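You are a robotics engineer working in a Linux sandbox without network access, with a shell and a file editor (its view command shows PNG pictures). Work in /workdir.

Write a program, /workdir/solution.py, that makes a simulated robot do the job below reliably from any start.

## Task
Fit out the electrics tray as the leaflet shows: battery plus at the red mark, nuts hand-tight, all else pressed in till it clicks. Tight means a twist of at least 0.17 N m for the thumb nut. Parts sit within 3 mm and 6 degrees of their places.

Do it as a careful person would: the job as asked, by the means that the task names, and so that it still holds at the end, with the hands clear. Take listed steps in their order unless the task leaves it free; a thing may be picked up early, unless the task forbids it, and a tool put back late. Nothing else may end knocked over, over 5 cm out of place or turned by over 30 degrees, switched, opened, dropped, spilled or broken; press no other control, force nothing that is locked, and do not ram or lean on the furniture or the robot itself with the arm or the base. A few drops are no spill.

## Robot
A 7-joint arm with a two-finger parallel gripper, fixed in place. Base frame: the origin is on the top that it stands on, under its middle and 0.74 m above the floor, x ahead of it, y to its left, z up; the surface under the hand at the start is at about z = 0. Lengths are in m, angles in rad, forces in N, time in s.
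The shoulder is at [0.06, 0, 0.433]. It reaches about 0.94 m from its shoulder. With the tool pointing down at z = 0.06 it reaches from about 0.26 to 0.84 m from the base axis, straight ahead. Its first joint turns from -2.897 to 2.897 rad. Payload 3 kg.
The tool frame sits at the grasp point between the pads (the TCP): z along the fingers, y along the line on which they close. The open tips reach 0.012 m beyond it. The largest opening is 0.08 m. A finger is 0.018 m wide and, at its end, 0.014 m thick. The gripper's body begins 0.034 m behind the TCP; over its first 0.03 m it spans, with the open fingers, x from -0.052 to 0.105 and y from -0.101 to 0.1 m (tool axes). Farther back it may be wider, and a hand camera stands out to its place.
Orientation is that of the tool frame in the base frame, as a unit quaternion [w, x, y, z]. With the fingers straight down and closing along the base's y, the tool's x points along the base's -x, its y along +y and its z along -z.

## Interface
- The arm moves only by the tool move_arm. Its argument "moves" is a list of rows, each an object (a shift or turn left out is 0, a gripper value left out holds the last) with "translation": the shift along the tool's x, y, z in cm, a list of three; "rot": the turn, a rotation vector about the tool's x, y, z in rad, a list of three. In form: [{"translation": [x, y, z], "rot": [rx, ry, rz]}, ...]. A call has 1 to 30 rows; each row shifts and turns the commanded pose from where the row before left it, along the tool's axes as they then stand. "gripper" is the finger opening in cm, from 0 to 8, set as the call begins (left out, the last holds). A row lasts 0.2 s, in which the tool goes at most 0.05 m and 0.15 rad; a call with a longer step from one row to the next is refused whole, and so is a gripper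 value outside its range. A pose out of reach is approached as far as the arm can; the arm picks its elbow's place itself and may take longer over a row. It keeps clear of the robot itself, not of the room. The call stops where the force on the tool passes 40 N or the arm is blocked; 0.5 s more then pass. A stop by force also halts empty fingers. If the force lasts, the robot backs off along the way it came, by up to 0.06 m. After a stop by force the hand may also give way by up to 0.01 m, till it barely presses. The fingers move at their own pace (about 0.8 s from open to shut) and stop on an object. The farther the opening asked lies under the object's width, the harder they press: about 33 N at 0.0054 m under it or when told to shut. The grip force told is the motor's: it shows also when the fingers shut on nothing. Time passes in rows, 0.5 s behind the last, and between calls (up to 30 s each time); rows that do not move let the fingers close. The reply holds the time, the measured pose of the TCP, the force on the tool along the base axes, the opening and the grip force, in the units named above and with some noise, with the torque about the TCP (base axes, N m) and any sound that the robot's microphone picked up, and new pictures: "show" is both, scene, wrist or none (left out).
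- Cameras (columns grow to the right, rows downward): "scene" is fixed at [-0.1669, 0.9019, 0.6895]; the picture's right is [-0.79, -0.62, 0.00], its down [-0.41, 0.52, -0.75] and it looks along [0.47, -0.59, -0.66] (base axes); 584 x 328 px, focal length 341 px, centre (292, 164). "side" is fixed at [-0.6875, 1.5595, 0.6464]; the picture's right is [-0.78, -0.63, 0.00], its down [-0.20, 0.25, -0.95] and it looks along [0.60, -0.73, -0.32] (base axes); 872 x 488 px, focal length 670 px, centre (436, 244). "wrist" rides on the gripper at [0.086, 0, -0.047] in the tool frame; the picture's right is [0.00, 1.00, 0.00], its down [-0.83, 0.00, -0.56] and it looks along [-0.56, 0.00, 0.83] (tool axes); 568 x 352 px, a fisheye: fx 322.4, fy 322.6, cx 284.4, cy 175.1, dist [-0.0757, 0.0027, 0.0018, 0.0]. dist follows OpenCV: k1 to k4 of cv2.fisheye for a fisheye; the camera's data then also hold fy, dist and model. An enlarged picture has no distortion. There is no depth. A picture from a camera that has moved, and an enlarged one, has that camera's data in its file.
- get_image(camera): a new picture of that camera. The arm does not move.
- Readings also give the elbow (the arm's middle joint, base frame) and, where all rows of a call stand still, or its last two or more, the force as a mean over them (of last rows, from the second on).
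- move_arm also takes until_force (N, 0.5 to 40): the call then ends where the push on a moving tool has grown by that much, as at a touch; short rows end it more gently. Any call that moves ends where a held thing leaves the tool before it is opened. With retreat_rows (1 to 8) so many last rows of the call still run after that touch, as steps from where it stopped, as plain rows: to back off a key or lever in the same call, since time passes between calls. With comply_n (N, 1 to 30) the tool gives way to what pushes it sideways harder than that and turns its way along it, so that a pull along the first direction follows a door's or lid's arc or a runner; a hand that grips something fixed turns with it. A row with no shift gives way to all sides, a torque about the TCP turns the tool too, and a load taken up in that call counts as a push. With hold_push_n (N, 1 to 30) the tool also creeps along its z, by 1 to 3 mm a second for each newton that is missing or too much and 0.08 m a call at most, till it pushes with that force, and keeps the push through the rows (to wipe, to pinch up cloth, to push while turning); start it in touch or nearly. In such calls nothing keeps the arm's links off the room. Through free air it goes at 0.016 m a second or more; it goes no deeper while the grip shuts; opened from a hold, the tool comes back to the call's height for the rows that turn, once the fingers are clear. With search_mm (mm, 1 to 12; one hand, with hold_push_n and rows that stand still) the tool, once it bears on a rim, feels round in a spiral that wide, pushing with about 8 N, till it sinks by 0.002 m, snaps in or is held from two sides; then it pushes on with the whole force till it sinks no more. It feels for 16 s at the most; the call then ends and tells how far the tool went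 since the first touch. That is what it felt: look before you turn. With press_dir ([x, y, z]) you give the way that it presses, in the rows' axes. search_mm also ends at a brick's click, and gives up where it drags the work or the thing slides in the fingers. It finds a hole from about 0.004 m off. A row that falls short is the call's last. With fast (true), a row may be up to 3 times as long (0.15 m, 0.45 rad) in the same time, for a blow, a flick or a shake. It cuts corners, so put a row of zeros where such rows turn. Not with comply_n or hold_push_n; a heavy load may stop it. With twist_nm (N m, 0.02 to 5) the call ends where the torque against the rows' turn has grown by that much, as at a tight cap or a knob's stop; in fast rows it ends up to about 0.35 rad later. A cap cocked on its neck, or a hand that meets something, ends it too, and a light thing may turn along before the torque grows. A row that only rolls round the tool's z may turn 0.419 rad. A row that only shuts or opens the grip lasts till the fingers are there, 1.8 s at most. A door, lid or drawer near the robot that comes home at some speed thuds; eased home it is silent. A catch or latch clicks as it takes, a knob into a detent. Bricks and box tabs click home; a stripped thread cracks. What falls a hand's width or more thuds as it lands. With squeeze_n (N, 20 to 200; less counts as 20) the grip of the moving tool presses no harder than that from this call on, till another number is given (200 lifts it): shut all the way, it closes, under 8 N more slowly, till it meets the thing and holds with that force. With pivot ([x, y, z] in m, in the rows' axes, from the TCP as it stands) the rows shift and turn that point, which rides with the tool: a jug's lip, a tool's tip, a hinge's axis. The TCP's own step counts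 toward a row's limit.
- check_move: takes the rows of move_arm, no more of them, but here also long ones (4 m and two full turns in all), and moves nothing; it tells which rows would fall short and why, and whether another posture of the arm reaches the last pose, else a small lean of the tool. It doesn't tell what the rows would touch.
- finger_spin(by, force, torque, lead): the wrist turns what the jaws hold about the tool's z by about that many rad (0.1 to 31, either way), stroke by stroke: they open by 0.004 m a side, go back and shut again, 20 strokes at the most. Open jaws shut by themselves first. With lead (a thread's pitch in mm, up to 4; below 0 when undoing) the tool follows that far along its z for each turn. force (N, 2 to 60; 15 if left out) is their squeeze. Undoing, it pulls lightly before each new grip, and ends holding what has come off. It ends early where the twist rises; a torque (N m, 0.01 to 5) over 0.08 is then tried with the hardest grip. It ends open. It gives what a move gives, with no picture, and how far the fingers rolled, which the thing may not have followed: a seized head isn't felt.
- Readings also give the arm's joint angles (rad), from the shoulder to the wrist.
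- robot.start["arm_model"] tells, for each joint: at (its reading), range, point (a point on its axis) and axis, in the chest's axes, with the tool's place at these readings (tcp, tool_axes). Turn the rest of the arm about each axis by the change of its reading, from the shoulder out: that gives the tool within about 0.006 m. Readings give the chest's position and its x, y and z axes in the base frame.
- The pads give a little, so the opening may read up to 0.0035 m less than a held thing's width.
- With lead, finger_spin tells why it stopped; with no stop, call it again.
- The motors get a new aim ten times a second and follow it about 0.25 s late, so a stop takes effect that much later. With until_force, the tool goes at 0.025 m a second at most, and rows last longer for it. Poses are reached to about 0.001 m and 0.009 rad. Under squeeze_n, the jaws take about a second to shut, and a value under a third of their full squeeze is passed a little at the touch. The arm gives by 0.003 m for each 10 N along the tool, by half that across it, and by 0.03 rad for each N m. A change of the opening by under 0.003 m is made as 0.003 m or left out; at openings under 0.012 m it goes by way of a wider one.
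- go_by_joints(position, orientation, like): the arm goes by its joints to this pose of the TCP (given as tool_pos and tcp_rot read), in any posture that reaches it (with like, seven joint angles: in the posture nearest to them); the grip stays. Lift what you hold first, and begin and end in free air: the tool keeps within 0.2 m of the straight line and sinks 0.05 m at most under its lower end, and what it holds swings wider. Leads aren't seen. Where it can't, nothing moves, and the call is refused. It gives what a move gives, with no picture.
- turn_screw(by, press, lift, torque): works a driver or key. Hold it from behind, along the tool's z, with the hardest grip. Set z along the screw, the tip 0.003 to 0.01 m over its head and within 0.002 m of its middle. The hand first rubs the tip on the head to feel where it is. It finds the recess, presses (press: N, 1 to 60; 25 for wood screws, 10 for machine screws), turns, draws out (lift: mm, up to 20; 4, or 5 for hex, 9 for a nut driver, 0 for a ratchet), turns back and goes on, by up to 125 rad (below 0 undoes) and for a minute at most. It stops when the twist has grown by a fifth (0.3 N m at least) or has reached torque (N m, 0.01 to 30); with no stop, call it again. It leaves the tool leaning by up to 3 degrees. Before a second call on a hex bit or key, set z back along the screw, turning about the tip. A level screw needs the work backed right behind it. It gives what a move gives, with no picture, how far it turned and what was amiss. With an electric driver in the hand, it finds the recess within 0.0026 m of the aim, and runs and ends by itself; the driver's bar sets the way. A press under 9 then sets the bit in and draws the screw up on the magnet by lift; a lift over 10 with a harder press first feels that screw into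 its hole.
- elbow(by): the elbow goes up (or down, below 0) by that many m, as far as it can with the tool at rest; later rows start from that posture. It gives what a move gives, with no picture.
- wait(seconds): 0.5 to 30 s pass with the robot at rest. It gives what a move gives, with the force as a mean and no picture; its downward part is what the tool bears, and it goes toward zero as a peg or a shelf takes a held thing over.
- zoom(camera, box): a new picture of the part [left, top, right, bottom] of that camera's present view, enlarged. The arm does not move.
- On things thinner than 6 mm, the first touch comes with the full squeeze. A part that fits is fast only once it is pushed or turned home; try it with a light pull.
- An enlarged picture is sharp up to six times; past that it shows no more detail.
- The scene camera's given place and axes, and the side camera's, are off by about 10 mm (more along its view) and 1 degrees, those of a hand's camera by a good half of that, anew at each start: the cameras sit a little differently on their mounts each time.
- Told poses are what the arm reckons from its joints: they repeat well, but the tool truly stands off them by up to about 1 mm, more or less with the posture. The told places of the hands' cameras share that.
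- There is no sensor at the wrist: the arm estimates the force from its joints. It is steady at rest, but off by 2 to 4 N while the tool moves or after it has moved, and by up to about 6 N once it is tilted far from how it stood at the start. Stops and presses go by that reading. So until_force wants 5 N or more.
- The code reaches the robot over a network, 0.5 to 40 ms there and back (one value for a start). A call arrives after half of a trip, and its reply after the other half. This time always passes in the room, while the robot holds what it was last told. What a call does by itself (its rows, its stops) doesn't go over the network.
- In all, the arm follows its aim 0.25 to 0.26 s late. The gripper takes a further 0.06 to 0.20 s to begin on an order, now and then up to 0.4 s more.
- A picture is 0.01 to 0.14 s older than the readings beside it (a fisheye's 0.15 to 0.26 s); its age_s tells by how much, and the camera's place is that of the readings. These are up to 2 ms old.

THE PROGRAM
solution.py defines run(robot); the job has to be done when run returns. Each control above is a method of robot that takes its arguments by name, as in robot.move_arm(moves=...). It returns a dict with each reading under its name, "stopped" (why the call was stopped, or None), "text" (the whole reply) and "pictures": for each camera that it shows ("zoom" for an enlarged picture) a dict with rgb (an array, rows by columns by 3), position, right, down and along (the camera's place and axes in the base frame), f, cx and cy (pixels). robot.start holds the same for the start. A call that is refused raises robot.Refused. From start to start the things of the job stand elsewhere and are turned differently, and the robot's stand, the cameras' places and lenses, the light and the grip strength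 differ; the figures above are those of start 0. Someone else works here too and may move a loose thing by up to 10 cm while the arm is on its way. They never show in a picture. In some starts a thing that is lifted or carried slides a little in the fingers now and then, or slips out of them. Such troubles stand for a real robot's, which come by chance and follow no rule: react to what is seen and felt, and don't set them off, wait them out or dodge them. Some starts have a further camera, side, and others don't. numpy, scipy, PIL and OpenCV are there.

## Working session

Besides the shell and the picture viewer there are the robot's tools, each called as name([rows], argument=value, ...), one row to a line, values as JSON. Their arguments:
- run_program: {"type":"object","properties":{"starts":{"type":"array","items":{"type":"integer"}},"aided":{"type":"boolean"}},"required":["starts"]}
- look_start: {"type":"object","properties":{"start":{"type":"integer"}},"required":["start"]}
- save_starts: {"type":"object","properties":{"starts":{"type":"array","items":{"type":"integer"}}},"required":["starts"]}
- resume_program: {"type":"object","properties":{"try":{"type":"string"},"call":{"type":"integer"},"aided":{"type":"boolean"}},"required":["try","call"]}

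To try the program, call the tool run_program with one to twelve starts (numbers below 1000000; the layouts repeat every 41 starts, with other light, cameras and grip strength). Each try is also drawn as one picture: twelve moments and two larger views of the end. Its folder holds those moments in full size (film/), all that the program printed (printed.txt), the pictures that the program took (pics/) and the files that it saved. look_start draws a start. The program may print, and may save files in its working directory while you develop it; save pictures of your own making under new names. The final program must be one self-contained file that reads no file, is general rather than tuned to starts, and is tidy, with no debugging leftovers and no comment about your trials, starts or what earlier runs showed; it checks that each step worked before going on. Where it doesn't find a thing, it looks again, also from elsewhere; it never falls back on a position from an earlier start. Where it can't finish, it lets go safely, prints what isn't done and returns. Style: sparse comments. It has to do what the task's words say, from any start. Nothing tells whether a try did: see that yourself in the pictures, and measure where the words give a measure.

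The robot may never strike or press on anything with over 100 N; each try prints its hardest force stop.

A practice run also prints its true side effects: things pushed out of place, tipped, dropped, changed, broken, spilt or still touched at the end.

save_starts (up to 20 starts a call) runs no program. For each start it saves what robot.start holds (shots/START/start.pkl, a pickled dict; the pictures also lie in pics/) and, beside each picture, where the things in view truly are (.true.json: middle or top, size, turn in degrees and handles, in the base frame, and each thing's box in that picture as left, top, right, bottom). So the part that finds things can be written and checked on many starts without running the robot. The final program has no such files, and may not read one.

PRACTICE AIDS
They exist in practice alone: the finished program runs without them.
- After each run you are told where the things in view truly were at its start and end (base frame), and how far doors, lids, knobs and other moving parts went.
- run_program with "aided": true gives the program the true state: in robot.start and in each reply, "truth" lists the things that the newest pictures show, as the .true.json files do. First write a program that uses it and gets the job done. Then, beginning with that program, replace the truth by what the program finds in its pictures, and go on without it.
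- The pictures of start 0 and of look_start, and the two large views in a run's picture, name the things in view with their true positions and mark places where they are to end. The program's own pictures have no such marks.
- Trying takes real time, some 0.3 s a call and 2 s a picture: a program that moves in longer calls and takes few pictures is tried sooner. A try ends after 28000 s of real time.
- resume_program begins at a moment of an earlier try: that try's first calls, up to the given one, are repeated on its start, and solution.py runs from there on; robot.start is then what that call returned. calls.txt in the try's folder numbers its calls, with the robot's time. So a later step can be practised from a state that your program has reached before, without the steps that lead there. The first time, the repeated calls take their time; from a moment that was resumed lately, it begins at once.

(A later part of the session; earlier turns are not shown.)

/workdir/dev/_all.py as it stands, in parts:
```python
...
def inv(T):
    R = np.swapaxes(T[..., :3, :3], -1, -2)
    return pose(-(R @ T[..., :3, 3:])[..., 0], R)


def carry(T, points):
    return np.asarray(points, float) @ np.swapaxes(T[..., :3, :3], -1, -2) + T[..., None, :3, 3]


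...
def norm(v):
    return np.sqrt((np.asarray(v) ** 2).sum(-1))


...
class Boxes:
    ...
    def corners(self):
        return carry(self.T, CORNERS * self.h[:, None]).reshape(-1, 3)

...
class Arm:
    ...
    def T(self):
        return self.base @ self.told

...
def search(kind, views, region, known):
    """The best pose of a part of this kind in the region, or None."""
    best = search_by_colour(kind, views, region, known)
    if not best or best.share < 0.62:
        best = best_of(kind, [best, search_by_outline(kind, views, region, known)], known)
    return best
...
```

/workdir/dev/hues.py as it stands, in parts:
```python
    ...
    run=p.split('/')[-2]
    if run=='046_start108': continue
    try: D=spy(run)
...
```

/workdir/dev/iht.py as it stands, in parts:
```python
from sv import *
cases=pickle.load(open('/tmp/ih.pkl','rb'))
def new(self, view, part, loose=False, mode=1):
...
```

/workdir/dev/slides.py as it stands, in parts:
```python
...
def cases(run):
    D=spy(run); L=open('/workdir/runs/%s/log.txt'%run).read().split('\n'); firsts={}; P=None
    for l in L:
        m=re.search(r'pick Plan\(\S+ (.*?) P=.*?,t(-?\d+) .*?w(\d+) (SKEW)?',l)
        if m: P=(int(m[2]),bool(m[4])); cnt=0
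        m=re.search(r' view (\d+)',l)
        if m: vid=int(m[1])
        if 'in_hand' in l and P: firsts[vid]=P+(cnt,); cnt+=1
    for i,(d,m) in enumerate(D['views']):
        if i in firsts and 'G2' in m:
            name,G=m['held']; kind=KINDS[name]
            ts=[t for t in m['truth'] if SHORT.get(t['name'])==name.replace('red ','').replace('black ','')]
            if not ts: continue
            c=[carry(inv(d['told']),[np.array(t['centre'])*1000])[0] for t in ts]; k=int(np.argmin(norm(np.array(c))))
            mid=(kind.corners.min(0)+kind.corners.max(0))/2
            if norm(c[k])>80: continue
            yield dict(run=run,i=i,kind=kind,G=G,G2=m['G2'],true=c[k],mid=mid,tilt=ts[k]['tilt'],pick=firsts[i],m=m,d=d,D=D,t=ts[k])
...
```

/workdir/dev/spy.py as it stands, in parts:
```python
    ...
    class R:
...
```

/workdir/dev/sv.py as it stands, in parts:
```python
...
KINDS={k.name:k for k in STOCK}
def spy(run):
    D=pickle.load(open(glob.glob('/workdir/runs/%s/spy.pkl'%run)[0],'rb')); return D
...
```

View /workdir/viz/a.png

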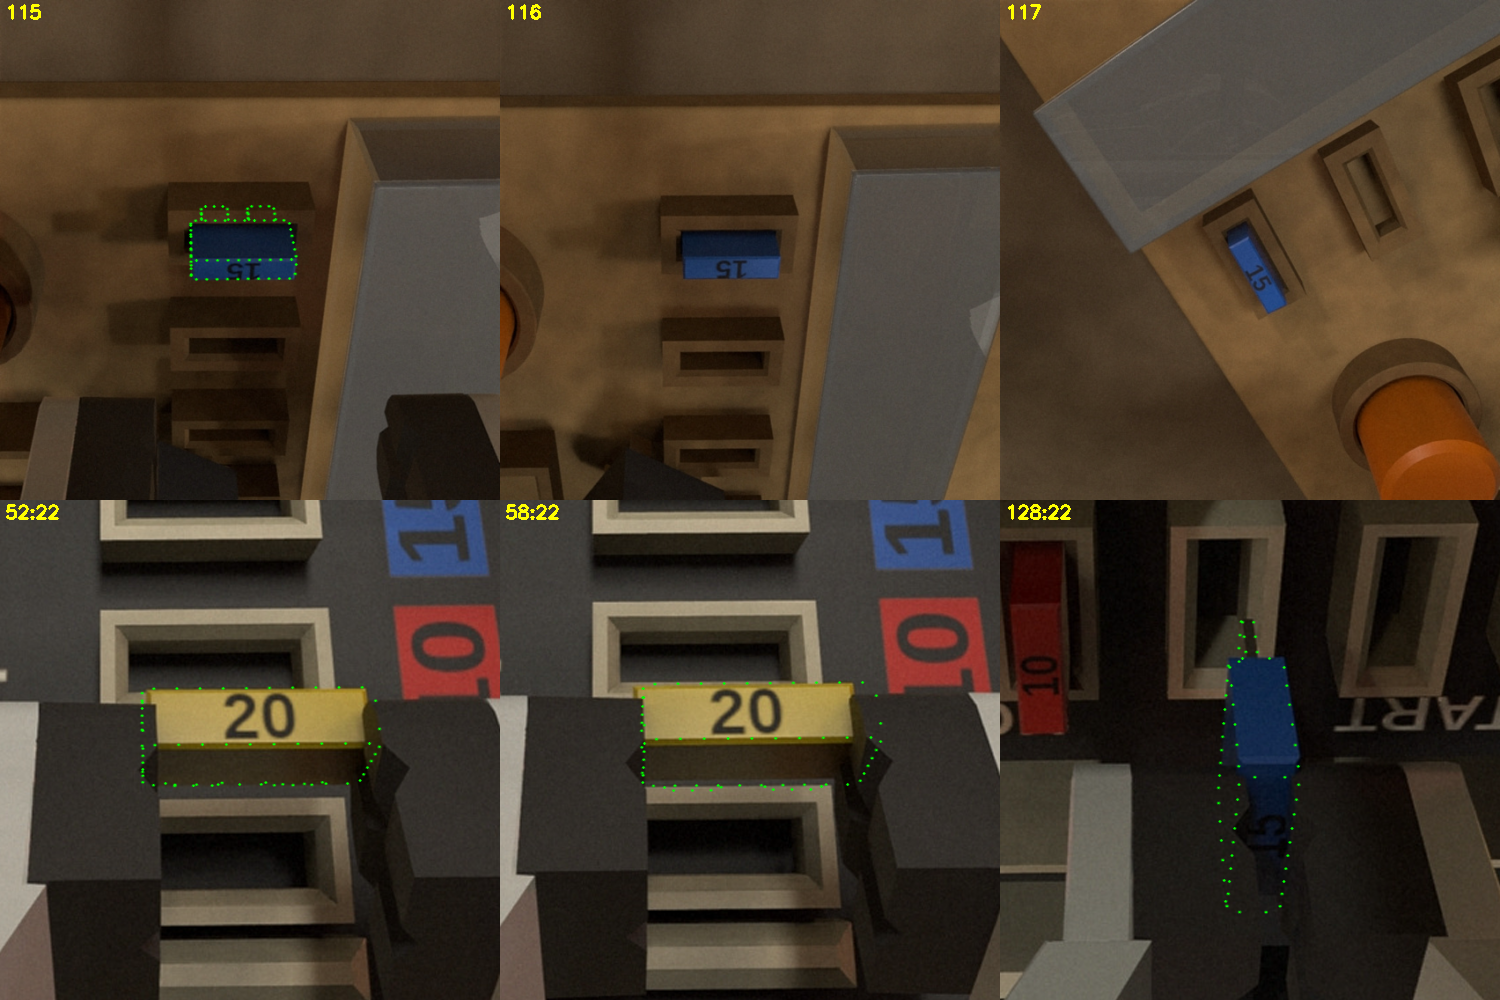

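```bash
cd /workdir/dev; export OMP_NUM_THREADS=1 OPENBLAS_NUM_THREADS=1; cat > ihc.py <<'E'
# collect in-hand cases
from sv import *
import re
cases=[]
for p in sorted(glob.glob('/workdir/runs/0[45]*/spy.pkl')):
    run=p.split('/')[-2]
    if run=='046_start108' or run<'040': continue
    D=spy(run); info={}; last=None; first=False; skew=False; what=''
    for l in open(p.replace('spy.pkl','log.txt')):
        m=re.search(r' view (\d+) ',l)
        if m: last=int(m[1])
        if re.search(r'\d pick ',l): first=True; skew='SKEW' in l
        if re.search(r' (drive|descend|release) ',l) and what: first=False
        if re.search(r'\d pick ',l): what=''
        m=re.search(r'\d +(park|insert|set_down|pry) ',l)
        if m: what=m[1]
        m=re.search(r'in_hand ([\d.-]+) shift.* w([\d.]+) ERR\[(.*?)\] tilt (\d+)/(\d+)',l)
        if m: info[last]=(float(m[1]),float(m[2]),np.array(m[3].split(),float),int(m[4]),int(m[5]),first and not skew,what)
        elif 'in_hand' in l:
            m=re.search(r'in_hand ([\d.-]+) shift.* w([\d.]+)',l); info[last]=(float(m[1]),float(m[2]),None,0,0,first and not skew,what)
        if 'in_hand' in l: first=False
    for i,(d,m) in enumerate(D['views']):
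        if m and 'G2' in m and i in info: cases.append((run,i,d,{k:m[k] for k in('tool','held','G2')},info[i]))
pickle.dump(cases,open('/tmp/ih.pkl','wb')); print(len(cases))
E
python3 ihc.py; cat > t85.py <<'E'
from iht import *
rows=[]
for n,c in enumerate(cases):
    if c[4][2] is None or not c[4][5]: continue
    k=KINDS[c[3]['held'][0]]; R=c[3]['tool'][:3,:3]; bb=(k.corners.min(0)+k.corners.max(0))/2
    H0=inv(c[3]['held'][1]); H=inv(c[3]['G2'])
    t=carry(H,[bb])[0]-R.T@c[4][2]; s=t-carry(H0,[bb])[0]; e=carry(H,[bb])[0]-t
    rows.append((n,k.name,s,e,-R[2],c))
print(len(rows))
for n,name,s,e,g,c in rows:
    if norm(s[::2])>2.4 : print('SLIDE',n,c[0][-8:],name,c[4][6],'w%.0f'%c[4][1],'true',s.round(1),'err',e.round(1),'g',g.round(1),c[4][0],c[4][3:5])
for n,name,s,e,g,c in rows:
    if norm(s[::2])<=2.4 and norm(e)>2.4 and c[0]>'047': print('FALSE',n,c[0][-8:],name,c[4][6],'w%.0f'%c[4][1],'true',s.round(1),'err',e.round(1),c[4][0])
E
python3 t85.py | cut -c1-150
```

```text
2122
1311
SLIDE 13 _start41 15 A fuse insert w4 true [ 4.2 -0.3  0.5] err [-2.5  0.3  2.1] g [ 0.6 -0.   0.8] 0.87 (0, 1)
SLIDE 30 _start41 relay set_down w29 true [ 2.6  1.2 -0.7] err [-2.  -1.1  1.7] g [-0.9 -0.   0.5] 0.89 (0, 0)
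SLIDE 31 _start41 relay insert w29 true [-3.3 -1.   1.1] err [-0.7  0.8  0.2] g [0. 0. 1.] 0.73 (0, 0)
SLIDE 33 _start41 regulator insert w42 true [ 3.2 -1.2 -4.8] err [-6.3  1.1  4.7] g [ 0. -0.  1.] 0.59 (1, 1)
SLIDE 35 _start41 regulator insert w42 true [ 7.1 -1.1  0.8] err [-0.2  0.6 -1.1] g [-0. -0.  1.] 0.76 (0, 0)
SLIDE 43 _start41 thumb nut insert w24 true [-2.5  1.   1.4] err [-1.2 -0.3 -2.6] g [-0.  0.  1.] 0.83 (10, 0)
SLIDE 68 _start46 30 A fuse set_down w18 true [-3.3 -0.6 -0.1] err [0.2 0.2 0. ] g [-0.2 -0.   1. ] 0.73 (89, 87)
SLIDE 73 _start46 20 A fuse park w18 true [-3.7  0.7 -0. ] err [ 3.1 -0.2 -0.7] g [ 0.5 -0.   0.9] 0.72 (10, 11)
SLIDE 85 _start46 relay set_down w29 true [-1.5  0.3  2.5] err [-0.1  0.1  0.3] g [0.1 0.  1. ] 0.88 (87, 89)
SLIDE 88 _start46 relay insert w29 true [-0.3 -1.   2.5] err [-0.3  0.   0.4] g [-0.  0.  1.] 0.85 (1, 0)
SLIDE 98 _start46 red cap set_down w15 true [-0.7  0.4  3.8] err [-0.4 -0.4 -0.2] g [-0.5  0.   0.9] 0.8 (10, 0)
SLIDE 100 _start46 black cap insert w15 true [-2.5 -1.1 -0.7] err [-1.3  0.1  1.2] g [ 0. -0.  1.] 0.83 (0, 0)
SLIDE 131 _start47 ignition unit set_down w54 true [-3.  -1.2  0.1] err [1.  0.2 0.8] g [-0. -0.  1.] 0.76 (89, 90)
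SLIDE 139 _start50 30 A fuse set_down w18 true [ 2.4  0.3 -0.5] err [-1.8  0.4  1.4] g [-0.2  0.   1. ] 0.88 (91, 90)
SLIDE 141 _start50 20 A fuse set_down w18 true [2.  0.1 1.5] err [ 0.8  0.1 -0.1] g [-0.1  0.   1. ] 0.66 (89, 88)
SLIDE 207 _start52 relay insert w29 true [-0.  -0.7 10. ] err [ -0.3   0.4 -10.4] g [0. 0. 1.] 0.48 (0, 6)
SLIDE 212 _start52 relay set_down w29 true [ 7.5 -0.   6.3] err [-7.7  0.1 -6.4] g [-0.7  0.   0.7] 0.71 (89, 88)
SLIDE 213 _start52 relay set_down w30 true [-8.3 -1.1 -8.8] err [7.7 0.5 8.3] g [ 0.6 -0.   0.8] 0.74 (2, 180)
SLIDE 235 _start53 30 A fuse insert w18 true [-0.9 -0.3  2.9] err [ 1.9  0.2 -1.4] g [0. 0. 1.] 0.78 (0, 1)
SLIDE 242 _start53 15 A fuse park w18 true [-2.   0.5  1.8] err [ 2.1 -1.1 -1.5] g [0.6 0.  0.8] 0.84 (3, 2)
SLIDE 263 _start53 regulator insert w42 true [ 2.7  0.4 -1.8] err [-2.3 -0.2  2.1] g [-0.  0.  1.] 0.69 (1, 0)
SLIDE 272 _start53 red cap insert w15 true [-1.6  0.8  2.2] err [ 1.9 -0.  -1.8] g [-0.  0.  1.] 0.77 (1, 0)
SLIDE 276 _start63 30 A fuse park w18 true [-2.2  1.6 -2. ] err [ 1.4 -0.5  1. ] g [0.5 0.  0.8] 0.78 (12, 11)
SLIDE 279 _start63 20 A fuse set_down w18 true [ 2.2  1.3 -2.5] err [-2.4 -1.1  2.4] g [ 0.5 -0.   0.9] 0.76 (90, 94)
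SLIDE 286 _start63 15 A fuse insert w18 true [2.  1.7 1.6] err [-2.1 -1.2  1.8] g [-0.  0.  1.] 0.79 (0, 3)
SLIDE 397 _start73 30 A fuse park w18 true [-2.7  0.9  0.9] err [-1.  -0.4  1.2] g [ 0.5 -0.   0.8] 0.84 (1, 10)
SLIDE 400 _start73 30 A fuse insert w18 true [-2.3  0.9  1. ] err [ 1.9 -0.2 -1.4] g [-0.  0.  1.] 0.87 (0, 4)
SLIDE 401 _start73 20 A fuse set_down w18 true [-1.1 -1.9 -2.5] err [0.1 1.1 0.9] g [-0.3  0.   0.9] 0.73 (92, 93)
SLIDE 417 _start73 relay insert w29 true [-0.5 -1.2 12.3] err [ 0.1  0.5 -4.8] g [0. 0. 1.] 0.54 (5, 4)
SLIDE 428 _start73 thumb nut insert w24 true [ 3.  -0.9 -2. ] err [-2.5  0.6  2.8] g [-0. -0.  1.] 0.78 (0, 0)
SLIDE 433 _start77 30 A fuse park w18 true [-2.2 -1.3 -1.4] err [1.7 0.5 0.8] g [ 0.6 -0.   0.8] 0.74 (11, 12)
SLIDE 439 _start77 10 A fuse set_down w18 true [-3.5  0.8 -0.5] err [ 2.7 -0.1 -0.6] g [0. 0. 1.] 0.7 (88, 90)
SLIDE 443 _start77 15 A fuse park w18 true [-2.5 -1.5 -0.7] err [ 1.6  0.4 -0.1] g [ 0.5 -0.   0.8] 0.7 (8, 11)
SLIDE 455 _start77 relay insert w29 true [ 1.8 -1.1  2.1] err [-1.  -0.1  1.6] g [ 0. -0.  1.] 0.82 (2, 1)
SLIDE 460 _start77 ignition unit set_down w52 true [ 2.4 -0.2  0.4] err [-2.3  0.2 -0.2] g [-0.9  0.   0.5] 0.71 (1, 0)
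SLIDE 465 _start77 bar set_down w11 true [ 0.1  1.  10.9] err [ -0.7  -0.7 -11.7] g [-0.  0.  1.] 0.72 (90, 90)
SLIDE 469 _start77 bar set_down w13 true [ 0.8 -0.7 19. ] err [ -0.6  -0.1 -12.6] g [-0. -0.  1.] 0.65 (90, 90)
SLIDE 482 start104 30 A fuse insert w18 true [-3.5 -0.6  1.1] err [ 3.7  0.8 -1.1] g [0. 0. 1.] 0.73 (2, 2)
SLIDE 487 start104 30 A fuse insert w18 true [ 3.3 -0.6 -3.8] err [-4.6  0.8  4.2] g [-0.  0.  1.] 0.72 (23, 90)
SLIDE 489 start104 30 A fuse insert w18 true [-2.5 -1.3 -0.4] err [-1.   1.4  0.5] g [0. 0. 1.] 0.84 (0, 1)
SLIDE 490 start104 10 A fuse set_down w18 true [-3.2  0.5  0.6] err [ 2.7  0.  -1.4] g [ 0.1 -0.   1. ] 0.81 (89, 90)
SLIDE 495 start104 10 A fuse set_down w18 true [-2.5  1.4 -0.8] err [ 2.  -0.4  0.2] g [-0. -0.  1.] 0.94 (89, 90)
SLIDE 506 start104 5 A fuse park w18 true [-2.8 -0.7  1.2] err [ 2.2  0.7 -2.1] g [-0.7  0.   0.7] 0.7 (12, 11)
SLIDE 510 start118 30 A fuse insert w18 true [-2.4  0.2 -0.4] err [ 2.3  0.4 -0.1] g [0. 0. 1.] 0.76 (2, 0)
SLIDE 526 start118 5 A fuse insert w18 true [-2.6  0.6 -0.2] err [ 1.8 -0.1 -0.8] g [-0. -0.  1.] 0.84 (0, 0)
SLIDE 539 start118 thumb nut insert w24 true [-3.   2.   0.2] err [-3.  -1.6  1.7] g [ 0. -0.  1.] 0.73 (2, 0)
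SLIDE 544 start118 black cap insert w15 true [-2.5 -0.8 -1.4] err [2.3 0.1 1. ] g [-0.  0.  1.] 0.72 (1, 0)
SLIDE 558 _start43 5 A fuse pry w4 true [-2.5 -1.9  0.6] err [ 2.   0.8 -1.1] g [0. 0. 1.] 0.7 (0, 3)
SLIDE 565 _start43 10 A fuse insert w18 true [ 2.7 -1.5  0.8] err [-3.3  1.2  2.3] g [-0.  0.  1.] 0.84 (0, 2)
SLIDE 571 _start43 ignition unit set_down w23 true [-5.  -1.5  3.3] err [ 2.8  0.5 -2.3] g [-0. -0.  1.] 0.92 (0, 1)
SLIDE 575 _start43 relay set_down w30 true [-2.6  0.8 -0.8] err [ 1.5 -0.3 -0.7] g [0.1 0.  1. ] 0.83 (0, 1)
SLIDE 579 _start43 20 A fuse park w18 true [-3.2  1.4 -1. ] err [ 0.2 -0.6  0.8] g [ 0.2 -0.   1. ] 0.67 (9, 9)
SLIDE 581 _start43 relay set_down w30 true [-3.5  1.6  0.6] err [-1.1 -1.   0.7] g [0. 0. 1.] 0.83 (1, 0)
SLIDE 584 _start43 regulator set_down w42 true [ 3.  -0.7 -0.6] err [-2.5  0.4  0.9] g [ 0. -0.  1.] 0.7 (2, 0)
SLIDE 592 _start49 20 A fuse insert w18 true [-3.2  1.3  1.2] err [ 3.7 -2.2 -0.5] g [-0.  0.  1.] 0.7 (0, 2)
SLIDE 596 _start49 regulator set_down w42 true [-9.7 -0.5  1.3] err [ 1.7  0.1 -2.3] g [ 0. -0.  1.] 0.68 (1, 0)
SLIDE 598 _start49 10 A fuse park w18 true [-2.1 -0.3 -1.5] err [ 1.5 -0.7  0.8] g [0.5 0.  0.9] 0.79 (10, 11)
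SLIDE 601 _start49 10 A fuse insert w18 true [-6.   1.5  0.9] err [ 3.2 -2.4  0.2] g [-0.  0.  1.] 0.71 (9, 7)
SLIDE 643 _start57 bar set_down w47 true [-2.8  0.2  1.1] err [ 2.6 -0.1 -1.2] g [ 0.1 -0.   1. ] 0.82 (2, 1)
SLIDE 644 _start57 thumb nut set_down w24 true [-2.9  1.   1.5] err [ 2.8 -1.9 -1.5] g [0. 0. 1.] 0.54 (1, 0)
SLIDE 647 _start57 5 A fuse park w18 true [1394.   171.4  122.9] err [-1393.5  -172.6  -122. ] g [ 0.5 -0.   0.9] 0.67 (9, 90)
SLIDE 649 _start57 5 A fuse insert w18 true [-791.8 -214.7  721.3] err [ 792.3  214.6 -720.7] g [-0.1 -0.   1. ] 0.7 (0, 90)
SLIDE 660 _start57 5 A fuse insert w18 true [721.  222.6 789.5] err [-721.1 -223.8 -789.5] g [ 0. -0.  1.] 0.68 (0, 90)
SLIDE 676 _start67 20 A fuse set_down w18 true [ 2.  -1.5  2.1] err [-1.5  1.1  1.6] g [-0.  0.  1.] 0.7 (89, 88)
SLIDE 688 _start67 relay set_down w38 true [-2.7  1.6  0.5] err [ 2.  -1.1 -1.6] g [0. 0. 1.] 0.72 (89, 90)
SLIDE 690 _start67 relay insert w29 true [-2.2 -0.8 13.7] err [  1.7   0.2 -14.2] g [-0. -0.  1.] 0.45 (2, 3)
SLIDE 692 _start67 relay insert w29 true [ 2.2 -0.6 -1.4] err [-1.7  0.4  1.7] g [0. 0. 1.] 0.75 (1, 1)
SLIDE 694 _start67 regulator insert w42 true [ 2.4  0.4 13.5] err [ -5.   -0.6 -13.8] g [-0.  0.  1.] 0.62 (10, 5)
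SLIDE 714 _start67 ignition unit set_down w54 true [-3.3 -0.1  2.1] err [ 3.5 -0.6 -1.7] g [-0.  0.  1.] 0.72 (89, 89)
SLIDE 718 _start67 bar insert w48 true [ 2.6 -0.8 -1.3] err [-2.3 -0.   2. ] g [0. 0. 1.] 0.93 (2, 0)
SLIDE 721 _start67 thumb nut set_down w24 true [-2.5 -0.2 -0.3] err [-1.3 -0.5  0.1] g [-0. -0.  1.] 0.74 (89, 90)
SLIDE 726 _start67 thumb nut insert w24 true [-3.  -1.5 -9.5] err [-0.6  1.5  8.2] g [ 0. -0.  1.] 0.53 (11, 144)
SLIDE 728 _start67 thumb nut insert w24 true [ 6.2 -1.8 -4.4] err [-6.1  1.5  4.5] g [ 0. -0.  1.] 0.81 (1, 178)
SLIDE 730 _start67 thumb nut insert w24 true [-1.2 -2.4 -2.5] err [-2.1  1.5  2.1] g [ 0. -0.  1.] 0.76 (9, 174)
SLIDE 732 _start67 thumb nut insert w24 true [ 5.5 -1.8 -6. ] err [-6.   1.4  5.1] g [0. 0. 1.] 0.76 (1, 175)
SLIDE 734 _start67 thumb nut insert w25 true [ 8.7 -1.6 -7.8] err [-9.1  1.3  7. ] g [0. 0. 1.] 0.64 (11, 167)
SLIDE 737 _start67 thumb nut insert w24 true [ 1.7 -1.8 -1.8] err [-1.7  1.   1.9] g [ 0. -0.  1.] 0.76 (0, 0)
SLIDE 739 _start67 thumb nut insert w24 true [ 1.5 -1.5 -2.1] err [-2.   1.4  1.3] g [ 0. -0.  1.] 0.75 (0, 4)
SLIDE 743 _start67 thumb nut insert w24 true [-3.4 -1.2 -7.4] err [3.8 1.2 8.1] g [ 0. -0.  1.] 0.52 (0, 6)
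SLIDE 745 _start79 30 A fuse set_down w18 true [-2.4  1.3 -0.3] err [ 2.1 -0.8 -0.3] g [-0.  0.  1.] 0.81 (90, 91)
SLIDE 755 _start79 20 A fuse set_down w18 true [-2.8  0.6  0.2] err [ 2.3 -0.8 -0.9] g [ 0.3 -0.   1. ] 0.85 (90, 91)
SLIDE 759 _start79 15 A fuse park w18 true [-1.6 -0.8  2.7] err [ 2.2  0.2 -1.6] g [0.6 0.  0.8] 0.67 (3, 5)
SLIDE 779 _start80 5 A fuse park w0 true [17.5  3.5 13.1] err [-17.5  -3.5 -13.1] g [0.8 0.  0.7] 0.35 (11, 0)
SLIDE 840 _start80 10 A fuse insert w18 true [-2.  -0.2  1.7] err [ 2.5 -0.3 -1.1] g [0. 0. 1.] 0.83 (0, 8)
SLIDE 855 _start80 10 A fuse insert w18 true [-4.2 -1.  -0.2] err [ 2.5  0.2 -1. ] g [-0. -0.  1.] 0.78 (10, 4)
SLIDE 859 _start81 30 A fuse set_down w18 true [-3.7 -0.7  2.7] err [ 4.   1.  -2.2] g [0.3 0.  0.9] 0.78 (89, 90)
SLIDE 862 _start81 30 A fuse insert w4 true [-3.3 -1.   0.1] err [ 4.9  0.6 -0. ] g [ 0. -0.  1.] 0.68 (23, 1)
SLIDE 871 _start81 10 A fuse insert w18 true [ 2.4 -1.6 -1.3] err [-1.9  0.7  2. ] g [ 0.2 -0.   1. ] 0.85 (1, 2)
SLIDE 882 _start81 relay set_down w37 true [-2.3  1.8  0.9] err [ 1.9 -1.4 -1.4] g [-0.1 -0.   1. ] 0.72 (89, 90)
SLIDE 885 _start81 relay insert w29 true [ 2.9  0.4 -0.4] err [-2.1 -0.3  1.7] g [0. 0. 1.] 0.7 (2, 1)
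SLIDE 889 _start81 ignition unit set_down w52 true [-3.1 -0.4  4.4] err [-0.9  0.4 -3.1] g [-0.9  0.   0.5] 0.68 (9, 1)
SLIDE 893 _start81 bar insert w47 true [ 0.2 -1.   2.6] err [ 0.8  1.  -1. ] g [ 0.6 -0.   0.8] 0.93 (3, 0)
SLIDE 895 _start81 thumb nut insert w24 true [ 1.6  2.  -1.8] err [-1.7 -1.3  1.7] g [ 0. -0.  1.] 0.75 (0, 0)
SLIDE 900 _start81 red cap insert w15 true [ 2.6  0.5 -0.5] err [-2.3 -0.3  1.2] g [-0. -0.  1.] 0.86 (0, 0)
SLIDE 901 _start81 black cap insert w15 true [-1.5 -0.2 -2. ] err [ 1.2 -0.3  1.6] g [-0. -0.  1.] 0.82 (0, 0)
SLIDE 956 start120 20 A fuse park w18 true [-2.6  0.1  0.2] err [ 0.2 -0.  -0.2] g [0. 0. 1.] 1.54 (0, 0)
SLIDE 974 start120 30 A fuse park w18 true [ 2.2 -0.   1.4] err [-0.9  0.5  0.8] g [0.5 0.  0.9] 1.55 (6, 6)
SLIDE 1017 start120 30 A fuse insert w4 true [-3.  -1.1  1.5] err [ 3.  -0.1 -1.6] g [-0.1  0.   1. ] 1.46 (0, 1)
SLIDE 1035 start120 30 A fuse insert w4 true [-4.9 -1.3 -0.1] err [-1.1 -0.1  0.2] g [-0.1  0.   1. ] 1.52 (0, 1)
SLIDE 1112 start121 5 A fuse pry w4 true [-2.8  0.2  0.3] err [0.4 0.1 0.1] g [ 0. -0.  1.] 1.31 (0, 2)
SLIDE 1114 start121 15 A fuse set_down w4 true [ 2.6  0.8 -1. ] err [ 0.6 -0.5  1. ] g [0. 0. 1.] 1.38 (90, 90)
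SLIDE 1135 start122 20 A fuse insert w4 true [2.5 0.7 0.2] err [ 0.3  0.2 -0.3] g [ 0. -0.  1.] 1.12 (1, 1)
SLIDE 1152 start122 ignition unit set_down w52 true [-2.2 -0.2  1.8] err [ 3.  -0.9 -1.3] g [-0.9  0.   0.5] 1.64 (2, 0)
SLIDE 1162 start122 red cap insert w15 true [-2.7  0.9 -0. ] err [2.9 0.5 0.7] g [-0. -0.  1.] 1.12 (0, 0)
SLIDE 1169 start145 10 A fuse set_down w18 true [-3.2 -0.   0.3] err [ 4.  -0.1 -1.8] g [0.1 0.  1. ] 1.64 (89, 89)
SLIDE 1175 start145 10 A fuse set_down w18 true [ 2.9 -0.1 -0.1] err [-2.7 -0.6  0.3] g [-0. -0.  1.] 1.52 (88, 90)
SLIDE 1179 start145 5 A fuse park w4 true [-1.2  0.9  2.7] err [ 1.4 -1.1 -0.3] g [0.6 0.  0.8] 0.87 (0, 1)
SLIDE 1184 start145 relay set_down w29 true [-3.4  0.6 -1.6] err [-1.  -0.4  2.2] g [-0.5 -0.   0.9] 1.71 (91, 90)
SLIDE 1186 start145 relay insert w29 true [-2.8 -0.1 -0.5] err [ 1.6  0.1 -0.2] g [0. 0. 1.] 1.65 (0, 0)
SLIDE 1187 start145 relay insert w29 true [-2.7 -0.7 -1. ] err [1.8 0.8 0.5] g [-0.  0.  1.] 1.45 (0, 3)
SLIDE 1204 start145 black cap set_down w15 true [ 1.5 -0.6 -1.9] err [-1.6 -0.5  1.5] g [ 0.5 -0.   0.9] 1.34 (90, 90)
SLIDE 1206 _start84 5 A fuse park w18 true [-1.  -1.6  2.3] err [ 0.7  0.6 -0.1] g [0.5 0.  0.8] 1.57 (8, 12)
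SLIDE 1218 _start84 30 A fuse insert w18 true [-3.  -1.5  0.5] err [-0.5  0.7  0.1] g [-0.  0.  1.] 1.36 (2, 5)
SLIDE 1224 _start84 10 A fuse insert w18 true [-3.1 -1.9 -0.2] err [-0.6  0.9  0.4] g [-0. -0.  1.] 1.41 (6, 5)
SLIDE 1226 _start84 10 A fuse park w18 true [-0.5 -1.7  2.5] err [-0.6  0.9  0.5] g [ 0.6 -0.   0.8] 1.55 (10, 11)
SLIDE 1230 _start84 relay set_down w37 true [-2.5  0.6 -0.5] err [ 2.5 -0.7  0.5] g [0. 0. 1.] 1.57 (90, 90)
SLIDE 1232 _start84 relay insert w29 true [-3.4  0.6 -0.1] err [ 3.3  0.3 -0.3] g [-0.  0.  1.] 1.36 (1, 0)
SLIDE 1238 _start84 ignition unit insert w23 true [-1.2 -2.   3.5] err [ 1.8  0.9 -2.4] g [-0. -0.  1.] 1.64 (0, 2)
SLIDE 1242 _start84 thumb nut insert w24 true [-2.7 -1.1 -0.8] err [0.1 0.8 1.1] g [0. 0. 1.] 1.43 (0, 0)
SLIDE 1272 _start87 regulator insert w41 true [-6.5  0.1 14.1] err [ 5.6  0.4 -7.6] g [ 0. -0.  1.] 0.85 (4, 2)
SLIDE 1284 _start87 regulator insert w42 true [-7.3 -0.4  0.3] err [-0.3  0.6 -1.3] g [-0.  0.  1.] 1.42 (0, 1)
SLIDE 1292 _start87 red cap insert w15 true [-2.9 -0.3 -0.3] err [ 0.4 -0.7  1. ] g [-0.  0.  1.] 1.28 (0, 0)
SLIDE 1302 _start90 20 A fuse set_down w18 true [ 2.4 -0.3 -0.6] err [0.5 0.1 0.6] g [-0. -0.  1.] 1.55 (90, 90)
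SLIDE 1306 _start90 5 A fuse set_down w18 true [-2.8  1.5  0.4] err [ 2.1 -0.7 -0.8] g [-0.  0.  1.] 1.58 (88, 90)
SLIDE 1349 _start94 relay insert w29 true [ 2.   0.6 -1.5] err [-0.6  0.1  1.2] g [-0.  0.  1.] 1.44 (1, 0)
SLIDE 1388 _start98 15 A fuse insert w18 true [ 2.8 -0.4 -0.5] err [-1.6 -0.2  1. ] g [-0. -0.  1.] 1.6 (3, 1)
SLIDE 1412 _start98 black cap set_down w15 true [-1.3  0.3  2.6] err [ 1.5 -0.4 -0.9] g [-0.8  0.   0.6] 1.44 (0, 1)
SLIDE 1429 start124 5 A fuse set_down w18 true [ 2.4 -0.8  0.3] err [ 0.7  0.1 -0.8] g [-0.2 -0.   1. ] 1.38 (93, 90)
SLIDE 1466 start126 regulator insert w42 true [ 3.1  1.3 -0.2] err [-0.3 -0.7 -0.3] g [-0.  0.  1.] 1.6 (1, 0)
SLIDE 1476 start126 black cap insert w15 true [-2.  -0.5 -1.3] err [-0.8  0.7  2.4] g [-0. -0.  1.] 1.43 (1, 0)
SLIDE 1496 start127 5 A fuse park w18 true [-3.   4.3  1.2] err [ 1.9 -2.9 -1. ] g [0.5 0.  0.8] 1.37 (6, 11)
SLIDE 1497 start127 5 A fuse insert w18 true [-0.5  3.8  3.2] err [ 2.4 -2.6 -0.8] g [0.1 0.  1. ] 1.47 (1, 1)
SLIDE 1499 start127 relay set_down w29 true [-3.8  2.7 -1.7] err [ 3.6 -2.   1.3] g [-0.5  0.   0.9] 1.6 (89, 88)
SLIDE 1501 start127 relay insert w29 true [-4.9 -0.2  0.1] err [ 2.2 -0.1  0.5] g [-0.  0.  1.] 1.61 (1, 0)
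SLIDE 1502 start127 relay insert w29 true [ 4.2  1.9 -0.9] err [-4.5 -0.8  1. ] g [0.1 0.  1. ] 1.59 (0, 0)
SLIDE 1506 start127 regulator insert w42 true [-2.5  6.1  0.8] err [-0.  -4.2 -0.1] g [ 0. -0.  1.] 1.53 (0, 0)
SLIDE 1508 start127 ignition unit set_down w52 true [ 4.  -2.  -0.6] err [-2.7  2.3  0.7] g [-0. -0.  1.] 1.48 (90, 90)
SLIDE 1509 start127 ignition unit set_down w51 true [ 6.1 -3.8  7.8] err [0.5 3.4 0.7] g [-0.9 -0.   0.5] 1.55 (2, 0)
SLIDE 1512 start127 bar insert w47 true [-2.8 -0.6 -1.2] err [ 1.6 -0.1  1.9] g [-0. -0.  1.] 1.61 (3, 0)
SLIDE 1513 start127 thumb nut insert w24 true [-2.4 -0.8 -0.9] err [0.6 0.4 1.2] g [-0.  0.  1.] 1.41 (0, 0)
SLIDE 1514 start127 thumb nut insert w24 true [ 3.5 -0.7 -1.5] err [-4.3  1.4  1.6] g [ 0. -0.  1.] 1.55 (0, 0)
SLIDE 1516 start127 black cap insert w15 true [ 3.8  1.  -0.5] err [-4.6 -0.1  1.6] g [-0. -0.  1.] 1.4 (0, 0)
SLIDE 1517 start130 30 A fuse set_down w18 true [-3.1 -1.1 -0.9] err [0.8 0.1 0.3] g [-0. -0.  1.] 1.64 (90, 90)
SLIDE 1520 start130 20 A fuse set_down w18 true [ 3.1 -1.1  0.7] err [-1.5 -0.4  0.7] g [-0.  0.  1.] 1.2 (90, 90)
SLIDE 1522 start130 20 A fuse insert w18 true [ 3.5 -2.4 -0.8] err [-0.3  0.7 -0.5] g [-0. -0.  1.] 1.31 (1, 3)
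SLIDE 1524 start130 10 A fuse set_down w18 true [ 3.1 -2.4 -0.5] err [-2.2  0.8  1.1] g [0. 0. 1.] 1.27 (92, 90)
SLIDE 1528 start130 10 A fuse set_down w18 true [-2.9 -2.1  0.6] err [ 2.9  0.1 -1.2] g [ 0.1 -0.   1. ] 1.68 (89, 90)
SLIDE 1536 start130 relay set_down w30 true [ 2.2 -1.9  1.6] err [-0.6  0.7 -0.3] g [-0.9 -0.   0.5] 1.61 (1, 0)
SLIDE 1537 start130 relay insert w30 true [-2.5 -1.9  0.2] err [0.5 0.5 0.9] g [ 0. -0.  1.] 1.57 (1, 0)
SLIDE 1538 start130 relay insert w30 true [-3.6 -1.2 -1.4] err [1.  0.1 0.9] g [0. 0. 1.] 1.51 (1, 1)
SLIDE 1556 start130 ignition unit insert w22 true [-2.5  2.8 -0.5] err [ 0.2 -1.7  0.8] g [0. 0. 1.] 1.7 (1, 2)
SLIDE 1561 start130 red cap set_down w15 true [ 2.8 -0.8  1. ] err [-2.3  0.1  0.8] g [-0.1  0.   1. ] 1.33 (0, 0)
SLIDE 1562 start130 red cap insert w15 true [-2.4 -2.1 -1.1] err [-0.4  0.8  2.2] g [ 0. -0.  1.] 1.48 (1, 0)
SLIDE 1596 start132 red cap set_down w15 true [-2.3  0.8  1. ] err [-0.8 -1.4  0.8] g [-0.1 -0.   1. ] 1.45 (0, 2)
SLIDE 1619 start133 5 A fuse set_down w18 true [-3.  -0.7  0.2] err [2.1 1.  0.5] g [-0.1 -0.   1. ] 1.69 (90, 90)
SLIDE 1665 start134 relay insert w29 true [-3.  -1.2 -0.6] err [1.  1.1 0.1] g [ 0. -0.  1.] 1.3 (0, 0)
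SLIDE 1680 start134 black cap set_down w15 true [-1.7  0.5  2.3] err [ 1.5  0.7 -1.3] g [ 0.5 -0.   0.9] 1.5 (89, 90)
SLIDE 1681 start134 black cap set_down w15 true [-3.8  0.6 -1.7] err [ 2.3 -0.1 -0.7] g [-0.8 -0.   0.6] 1.41 (0, 1)
SLIDE 1701 start136 5 A fuse insert w18 true [-2.5 -0.2  0.6] err [-1.  1.  1.] g [-0. -0.  1.] 1.63 (1, 1)
SLIDE 1738 start138 10 A fuse set_down w18 true [-3.3 -0.8 -2.8] err [ 3.8 -0.5 -2.1] g [ 0. -0.  1.] 1.06 (89, 89)
SLIDE 1746 start138 relay insert w29 true [-2.4  0.5 -0.7] err [1.3 0.5 0.3] g [-0. -0.  1.] 1.4 (1, 0)
SLIDE 1752 start138 thumb nut insert w24 true [ 3.   1.  -1.1] err [-1.4 -1.6  1.1] g [-0. -0.  1.] 1.33 (1, 0)
SLIDE 1753 start138 thumb nut insert w24 true [-2.6 -0.9 -0.5] err [0.  0.6 0.7] g [-0. -0.  1.] 1.28 (1, 1)
SLIDE 1757 start124 10 A fuse park w18 true [-1.8 -0.6  2.2] err [ 2.4 -0.9 -1.4] g [-0.9 -0.   0.5] 1.52 (12, 11)
SLIDE 1759 start124 5 A fuse set_down w18 true [-3.7 -0.8  0.2] err [ 2.8  0.2 -1. ] g [ 0.1 -0.   1. ] 1.67 (89, 90)
SLIDE 1774 start140 5 A fuse set_down w18 true [ 3.  -1.2  0.8] err [-1.6  0.1  0.1] g [-0.3 -0.   1. ] 1.44 (92, 90)
SLIDE 1780 start140 relay insert w29 true [-3.4  1.2 -0.6] err [-0.4 -0.2  1.3] g [0. 0. 1.] 1.59 (1, 0)
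SLIDE 1787 start140 ignition unit insert w23 true [-2.4 -0.6  0.4] err [ 1.  -0.1 -2. ] g [-0.  0.  1.] 1.42 (3, 0)
SLIDE 1795 start140 black cap insert w15 true [-3.1  1.7  0.9] err [-0.8 -0.4  1.5] g [ 0. -0.  1.] 1.28 (2, 0)
SLIDE 1831 start141 thumb nut insert w24 true [ 2.   1.1 -1.7] err [-1.3 -0.8  2.1] g [0. 0. 1.] 1.51 (1, 1)
SLIDE 1833 start141 red cap insert w15 true [-3.4 -1.7 -0.1] err [-0.5  0.9  2.2] g [-0.  0.  1.] 1.39 (0, 0)
SLIDE 1851 start142 relay insert w29 true [-2.5  0.7 -0.9] err [-1.5 -0.5  1.2] g [0. 0. 1.] 1.58 (1, 1)
SLIDE 1853 start142 relay insert w29 true [ 0.5 -0.9  3.8] err [ 0.8 -0.1  1. ] g [ 0. -0.  1.] 1.35 (0, 1)
SLIDE 1864 start142 thumb nut insert w24 true [-3.2 -1.3  0.2] err [-0.3 -0.4  0.8] g [ 0. -0.  1.] 1.24 (0, 0)
SLIDE 1868 start143 20 A fuse set_down w18 true [ 2.7 -1.1 -0.1] err [-0.8 -0.2  0.5] g [-0.1  0.   1. ] 1.31 (89, 90)
SLIDE 1876 start143 15 A fuse park w18 true [ 1.4  1.1 -2.1] err [-2.2 -0.2  1.6] g [0.5 0.  0.9] 1.52 (10, 12)
SLIDE 1881 start143 10 A fuse park w18 true [2.9 0.4 0. ] err [-1.   0.1  0.7] g [0.6 0.  0.8] 1.5 (4, 11)
SLIDE 1903 start143 thumb nut insert w24 true [ 3.2 -0.2 -0.9] err [-1.3 -0.2  0.6] g [ 0. -0.  1.] 1.42 (0, 0)
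SLIDE 1904 start143 thumb nut insert w24 true [-2.6 -1.9 -0.6] err [-0.8  0.5  1.7] g [ 0. -0.  1.] 1.32 (1, 1)
SLIDE 1908 start144 30 A fuse park w18 true [ 0.3 -0.   3.7] err [0.4 0.5 0.5] g [0.5 0.  0.9] 1.55 (4, 5)
SLIDE 1911 start144 30 A fuse insert w4 true [-2.6  1.   0.6] err [ 7.1 -1.3 -7.1] g [-0.1  0.   1. ] 1.22 (2, 2)
SLIDE 1950 start144 10 A fuse set_down w11 true [-2.5 -1.8  1.6] err [-2.5  0.5  1. ] g [0. 0. 1.] 1.01 (89, 81)
SLIDE 1956 start144 5 A fuse park w18 true [-2.4 -0.2  2.3] err [0.5 0.4 0.9] g [0.5 0.  0.9] 1.49 (3, 3)
SLIDE 1965 start144 relay set_down w29 true [ 4.6 -1.5 13.9] err [-4.7  1.4 -3.7] g [-0.9 -0.   0.5] 0.96 (4, 26)
SLIDE 1968 start144 relay insert w24 true [-2.7  0.6 -1.9] err [-3.7 -0.2  4.3] g [-0.1  0.   1. ] 1.2 (4, 0)
SLIDE 1979 start144 thumb nut insert w24 true [3.4 0.2 0.3] err [-1.8 -0.1  2.1] g [0. 0. 1.] 1.39 (0, 0)
SLIDE 1999 start146 relay set_down w29 true [-2.4 -0.1 -1.7] err [ 1.4 -0.7  1.1] g [0.6 0.  0.8] 1.55 (1, 0)
SLIDE 2045 start147 10 A fuse insert w18 true [ 2.9 -0.7  0.1] err [-0.9  0.2  0.2] g [-0.1  0.   1. ] 1.53 (1, 0)
SLIDE 2066 start148 30 A fuse insert w4 true [ 2.5  1.4 -0.7] err [-0.4 -0.2  0.5] g [0.1 0.  1. ] 1.3 (1, 0)
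SLIDE 2069 start148 15 A fuse insert w18 true [-2.4  1.1  0.2] err [ 1.  -0.1 -0.8] g [0. 0. 1.] 1.54 (0, 1)
SLIDE 2081 start148 relay insert w29 true [-2.6 -1.6 -1. ] err [ 1.5  0.3 -0.6] g [-0.  0.  1.] 1.51 (0, 0)
SLIDE 2092 start148 black cap insert w15 true [ 2.6  0.5 -1. ] err [-1.2  0.1  2. ] g [-0.  0.  1.] 1.32 (1, 0)
SLIDE 2101 start150 10 A fuse insert w18 true [ 2.5  0.4 -0.6] err [-0.2 -0.1  0.5] g [ 0. -0.  1.] 1.55 (1, 1)
SLIDE 2106 start150 relay insert w29 true [-2.4 -1.5  0.3] err [-0.1 -0.3  0.4] g [0. 0. 1.] 1.53 (0, 1)
FALSE 1432 start126 30 A fuse set_down w17 true [ 1.8  1.  -0.8] err [ 3.  -0.4 -2.1] 1.5
FALSE 1472 start126 thumb nut insert w24 true [ 0.3  1.2 -0.4] err [-2.1  0.3  1.2] 1.37
FALSE 1487 start127 15 A fuse park w18 true [-0.6 -0.9  1.2] err [ 3.5 -0.3 -2.7] 1.5
FALSE 1500 start127 relay set_down w29 true [-1.6  5.  -0.3] err [-0.8 -3.6  1.6] 1.58
FALSE 1510 start127 ignition unit insert w22 true [ 1.5 -5.  -0.2] err [ 1.5  4.2 -2.5] 1.51
FALSE 1511 start127 battery insert w38 true [-0.  -3.7 -0.2] err [0.6 3.5 0.8] 1.51
FALSE 1515 start127 red cap insert w15 true [1.9 1.2 0.5] err [-4.2 -0.2  1.7] 1.36
FALSE 1554 start130 regulator set_down w42 true [ 1.6 -1.8  0.9] err [ -7.4  -0.9 -12.4] 1.36
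FALSE 1558 start130 bar insert w48 true [-0.8 -1.4 -0.5] err [-1.4  0.7  2.1] 1.74
FALSE 1559 start130 thumb nut insert w24 true [ 0.1 -1.3 -0.1] err [-2.3  0.   1.3] 1.34
FALSE 1563 start130 black cap insert w15 true [ 1.3  2.1 -0.3] err [-1.3 -1.7  1.9] 1.39
FALSE 1592 start132 bar insert w48 true [ 0.1  0.2 -0.5] err [-2.9 -0.5  1.8] 1.76
FALSE 1597 start132 red cap insert w15 true [-1.1 -0.1 -0.8] err [-1.3 -0.4  2. ] 1.44
FALSE 1599 start132 black cap insert w15 true [-1.5  1.1 -1.3] err [-1.9 -1.3  2.1] 1.42
FALSE 1609 start133 15 A fuse set_down w18 true [-1.3  1.8 -0.4] err [ 0.7 -2.7 -0.4] 1.52
FALSE 1614 start133 10 A fuse park w18 true [-0.1 -1.1  0.1] err [ 4.1  1.2 -2.9] 1.54
FALSE 1635 start133 bar insert w48 true [ 0.8 -0.5 -1.1] err [-2.9  0.2  2.7] 1.51
FALSE 1638 start133 thumb nut insert w24 true [-0.2 -1.7 -1.6] err [-0.8  1.5  2.1] 1.33
FALSE 1639 start133 red cap set_down w15 true [-1.5 -1.7  0.6] err [-2.1  1.5  1.3] 1.29
FALSE 1640 start133 red cap insert w15 true [ 0.5 -1.5  0.3] err [-2.5  0.6  0.5] 1.4
FALSE 1646 start134 20 A fuse park w18 true [ 0.4  1.3 -1.4] err [-7.4 -0.1 -0.4] 1.45
FALSE 1671 start134 bar insert w48 true [ 1.8  1.  -1.2] err [-2.7 -0.9  2.7] 1.57
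FALSE 1682 start134 black cap insert w15 true [-0.8  0.8 -0.4] err [-1.3 -0.5  2. ] 1.45
FALSE 1685 start136 20 A fuse set_down w18 true [-1.9  0.5  0.1] err [ 2.5 -1.4  0. ] 1.49
FALSE 1699 start136 5 A fuse park w18 true [ 0.8 -0.4 -0. ] err [-1.3  0.9  1.8] 1.59
FALSE 1711 start136 regulator insert w42 true [ 1.6  0.1 -0.3] err [-8.9 -2.4  3.7] 1.27
FALSE 1719 start136 ignition unit insert w23 true [ 0.4 -0.4 -0.6] err [ 1.4  0.8 -1.8] 1.45
FALSE 1721 start136 bar insert w47 true [-1.3  1.1 -0.7] err [-3.  -2.9  3.1] 1.62
FALSE 1727 start136 black cap insert w15 true [ 2.1  0.2 -0.9] err [-2.2  1.5  2.8] 1.32
FALSE 1735 start138 15 A fuse insert w4 true [ 1.3 -1.5 -0.5] err [ 3.5  0.1 -3.9] 1.35
FALSE 1755 start138 black cap insert w15 true [ 0.5  1.1 -0.4] err [-1.7 -0.2  1.7] 1.31
FALSE 1789 start140 bar insert w48 true [ 0.8 -0.9 -0.2] err [-1.9  0.2  2.1] 1.55
FALSE 1792 start140 thumb nut insert w24 true [ 2.   1.5 -0.3] err [-1.9 -0.1  1.7] 1.45
FALSE 1794 start140 red cap insert w15 true [-1.3  1.6 -0.1] err [-1.1 -0.4  2.4] 1.3
FALSE 1796 start141 30 A fuse set_down w18 true [-0.1  0.1  0.4] err [ 3.   0.2 -0.6] 1.63
FALSE 1835 start141 black cap insert w15 true [-1.1 -1.1 -1.3] err [-0.5  0.8  2.6] 1.33
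FALSE 1846 start142 5 A fuse set_down w18 true [-2.1 -0.8  0.9] err [ 2.2 -0.6 -1.1] 1.64
FALSE 1856 start142 ignition unit insert w23 true [-0.2 -0.7 -0.1] err [ 1.6 -0.5 -2.5] 1.54
FALSE 1858 start142 bar insert w48 true [-1.8  0.3 -1.5] err [-2.8 -0.7  2. ] 1.62
FALSE 1862 start142 thumb nut insert w24 true [ 0.8 -1.1 -1. ] err [-2.2 -0.4  1.5] 1.45
FALSE 1899 start143 bar insert w48 true [ 0.  -1.3 -0.8] err [-2.6 -0.   2.2] 1.53
FALSE 1906 start143 black cap insert w15 true [ 0.5 -0.7 -1.1] err [-1.4 -0.3  2.5] 1.31
FALSE 1909 start144 30 A fuse insert w4 true [1.4 0.8 1. ] err [ 4.6 -0.7 -5.3] 1.36
FALSE 1915 start144 20 A fuse park w18 true [-1.7  0.7 -1. ] err [ 4.7 -0.9 -3.1] 1.34
FALSE 1920 start144 20 A fuse park w18 true [-2.1  0.5 -1. ] err [ 4.  -0.3 -2.5] 1.56
FALSE 1922 start144 20 A fuse park w18 true [-1.2  0.8 -1.9] err [ 4.1  0.4 -2.8] 1.38
FALSE 1924 start144 20 A fuse park w18 true [-0.6  0.9 -0.9] err [ 3.5  0.6 -2.9] 1.53
FALSE 1926 start144 20 A fuse park w18 true [-0.2  0.4 -1.5] err [ 3.6 -0.3 -2.9] 1.55
FALSE 1928 start144 20 A fuse park w18 true [-0.2  0.  -1.5] err [ 3.4 -0.1 -2.3] 1.56
FALSE 1930 start144 20 A fuse park w18 true [-0.7  0.8 -1.2] err [ 3.3  0.2 -2. ] 1.58
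FALSE 1932 start144 20 A fuse park w18 true [ 0.2  0.6 -1.8] err [ 2.3 -0.4 -1.8] 1.55
FALSE 1934 start144 20 A fuse park w18 true [-0.7 -0.1 -2.1] err [ 4.3 -0.8 -2.8] 1.36
FALSE 1936 start144 20 A fuse park w18 true [-0.4  0.6 -1.3] err [ 3.8 -0.7 -2.4] 1.55
FALSE 1938 start144 20 A fuse park w18 true [-0.8 -0.1 -1.9] err [ 2.4  1.  -1. ] 1.45
FALSE 1941 start144 15 A fuse insert w4 true [1.3 1.2 0.8] err [ 5.  -0.7 -4.7] 1.2
FALSE 1959 start144 5 A fuse park w4 true [1.7 1.5 0.3] err [ 2.8 -1.1 -2.3] 1.28
FALSE 1974 start144 ignition unit insert w23 true [-1.3 -0.3 -0.6] err [ 2.8 -0.5 -3.1] 1.45
FALSE 1976 start144 bar insert w48 true [-0.2  0.8 -0.2] err [-2.1 -0.1  2. ] 1.64
FALSE 1982 start144 thumb nut insert w24 true [ 2.1  0.5 -0.7] err [-1.8 -0.2  1.8] 1.45
FALSE 2001 start146 relay set_down w29 true [-0.1  1.7 -0.4] err [-2.  -0.4  2.5] 1.66
FALSE 2011 start146 bar insert w48 true [-0.9  0.1 -1.1] err [-3.3  0.3  2.9] 1.47
FALSE 2020 start146 bar insert w48 true [-0.4  0.5  0.5] err [-3.7 -3.4  3.3] 1.62
FALSE 2030 start147 30 A fuse set_down w17 true [ 1.7 -1.5 -1.5] err [ 2.6  0.3 -1.1] 1.61
FALSE 2060 start147 bar insert w47 true [-0.7 -2.4 -0.6] err [-2.2  1.   1.4] 1.52
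FALSE 2064 start148 30 A fuse set_down w18 true [-1.5  1.1 -0.2] err [ 3.6 -1.7 -1.8] 1.18
FALSE 2086 start148 bar insert w48 true [ 2.1  0.2 -0.9] err [-1.7  0.4  1.8] 1.63
FALSE 2089 start148 thumb nut insert w24 true [-0.7  1.1 -1.5] err [-1.5 -1.   2.1] 1.44
FALSE 2115 start150 bar insert w48 true [-1.4  1.1 -0.2] err [-2.1 -0.4  1.6] 1.56
FALSE 2121 start150 black cap insert w15 true [-1.5  0.8 -0.9] err [-1.3  0.1  2.5] 1.47
```

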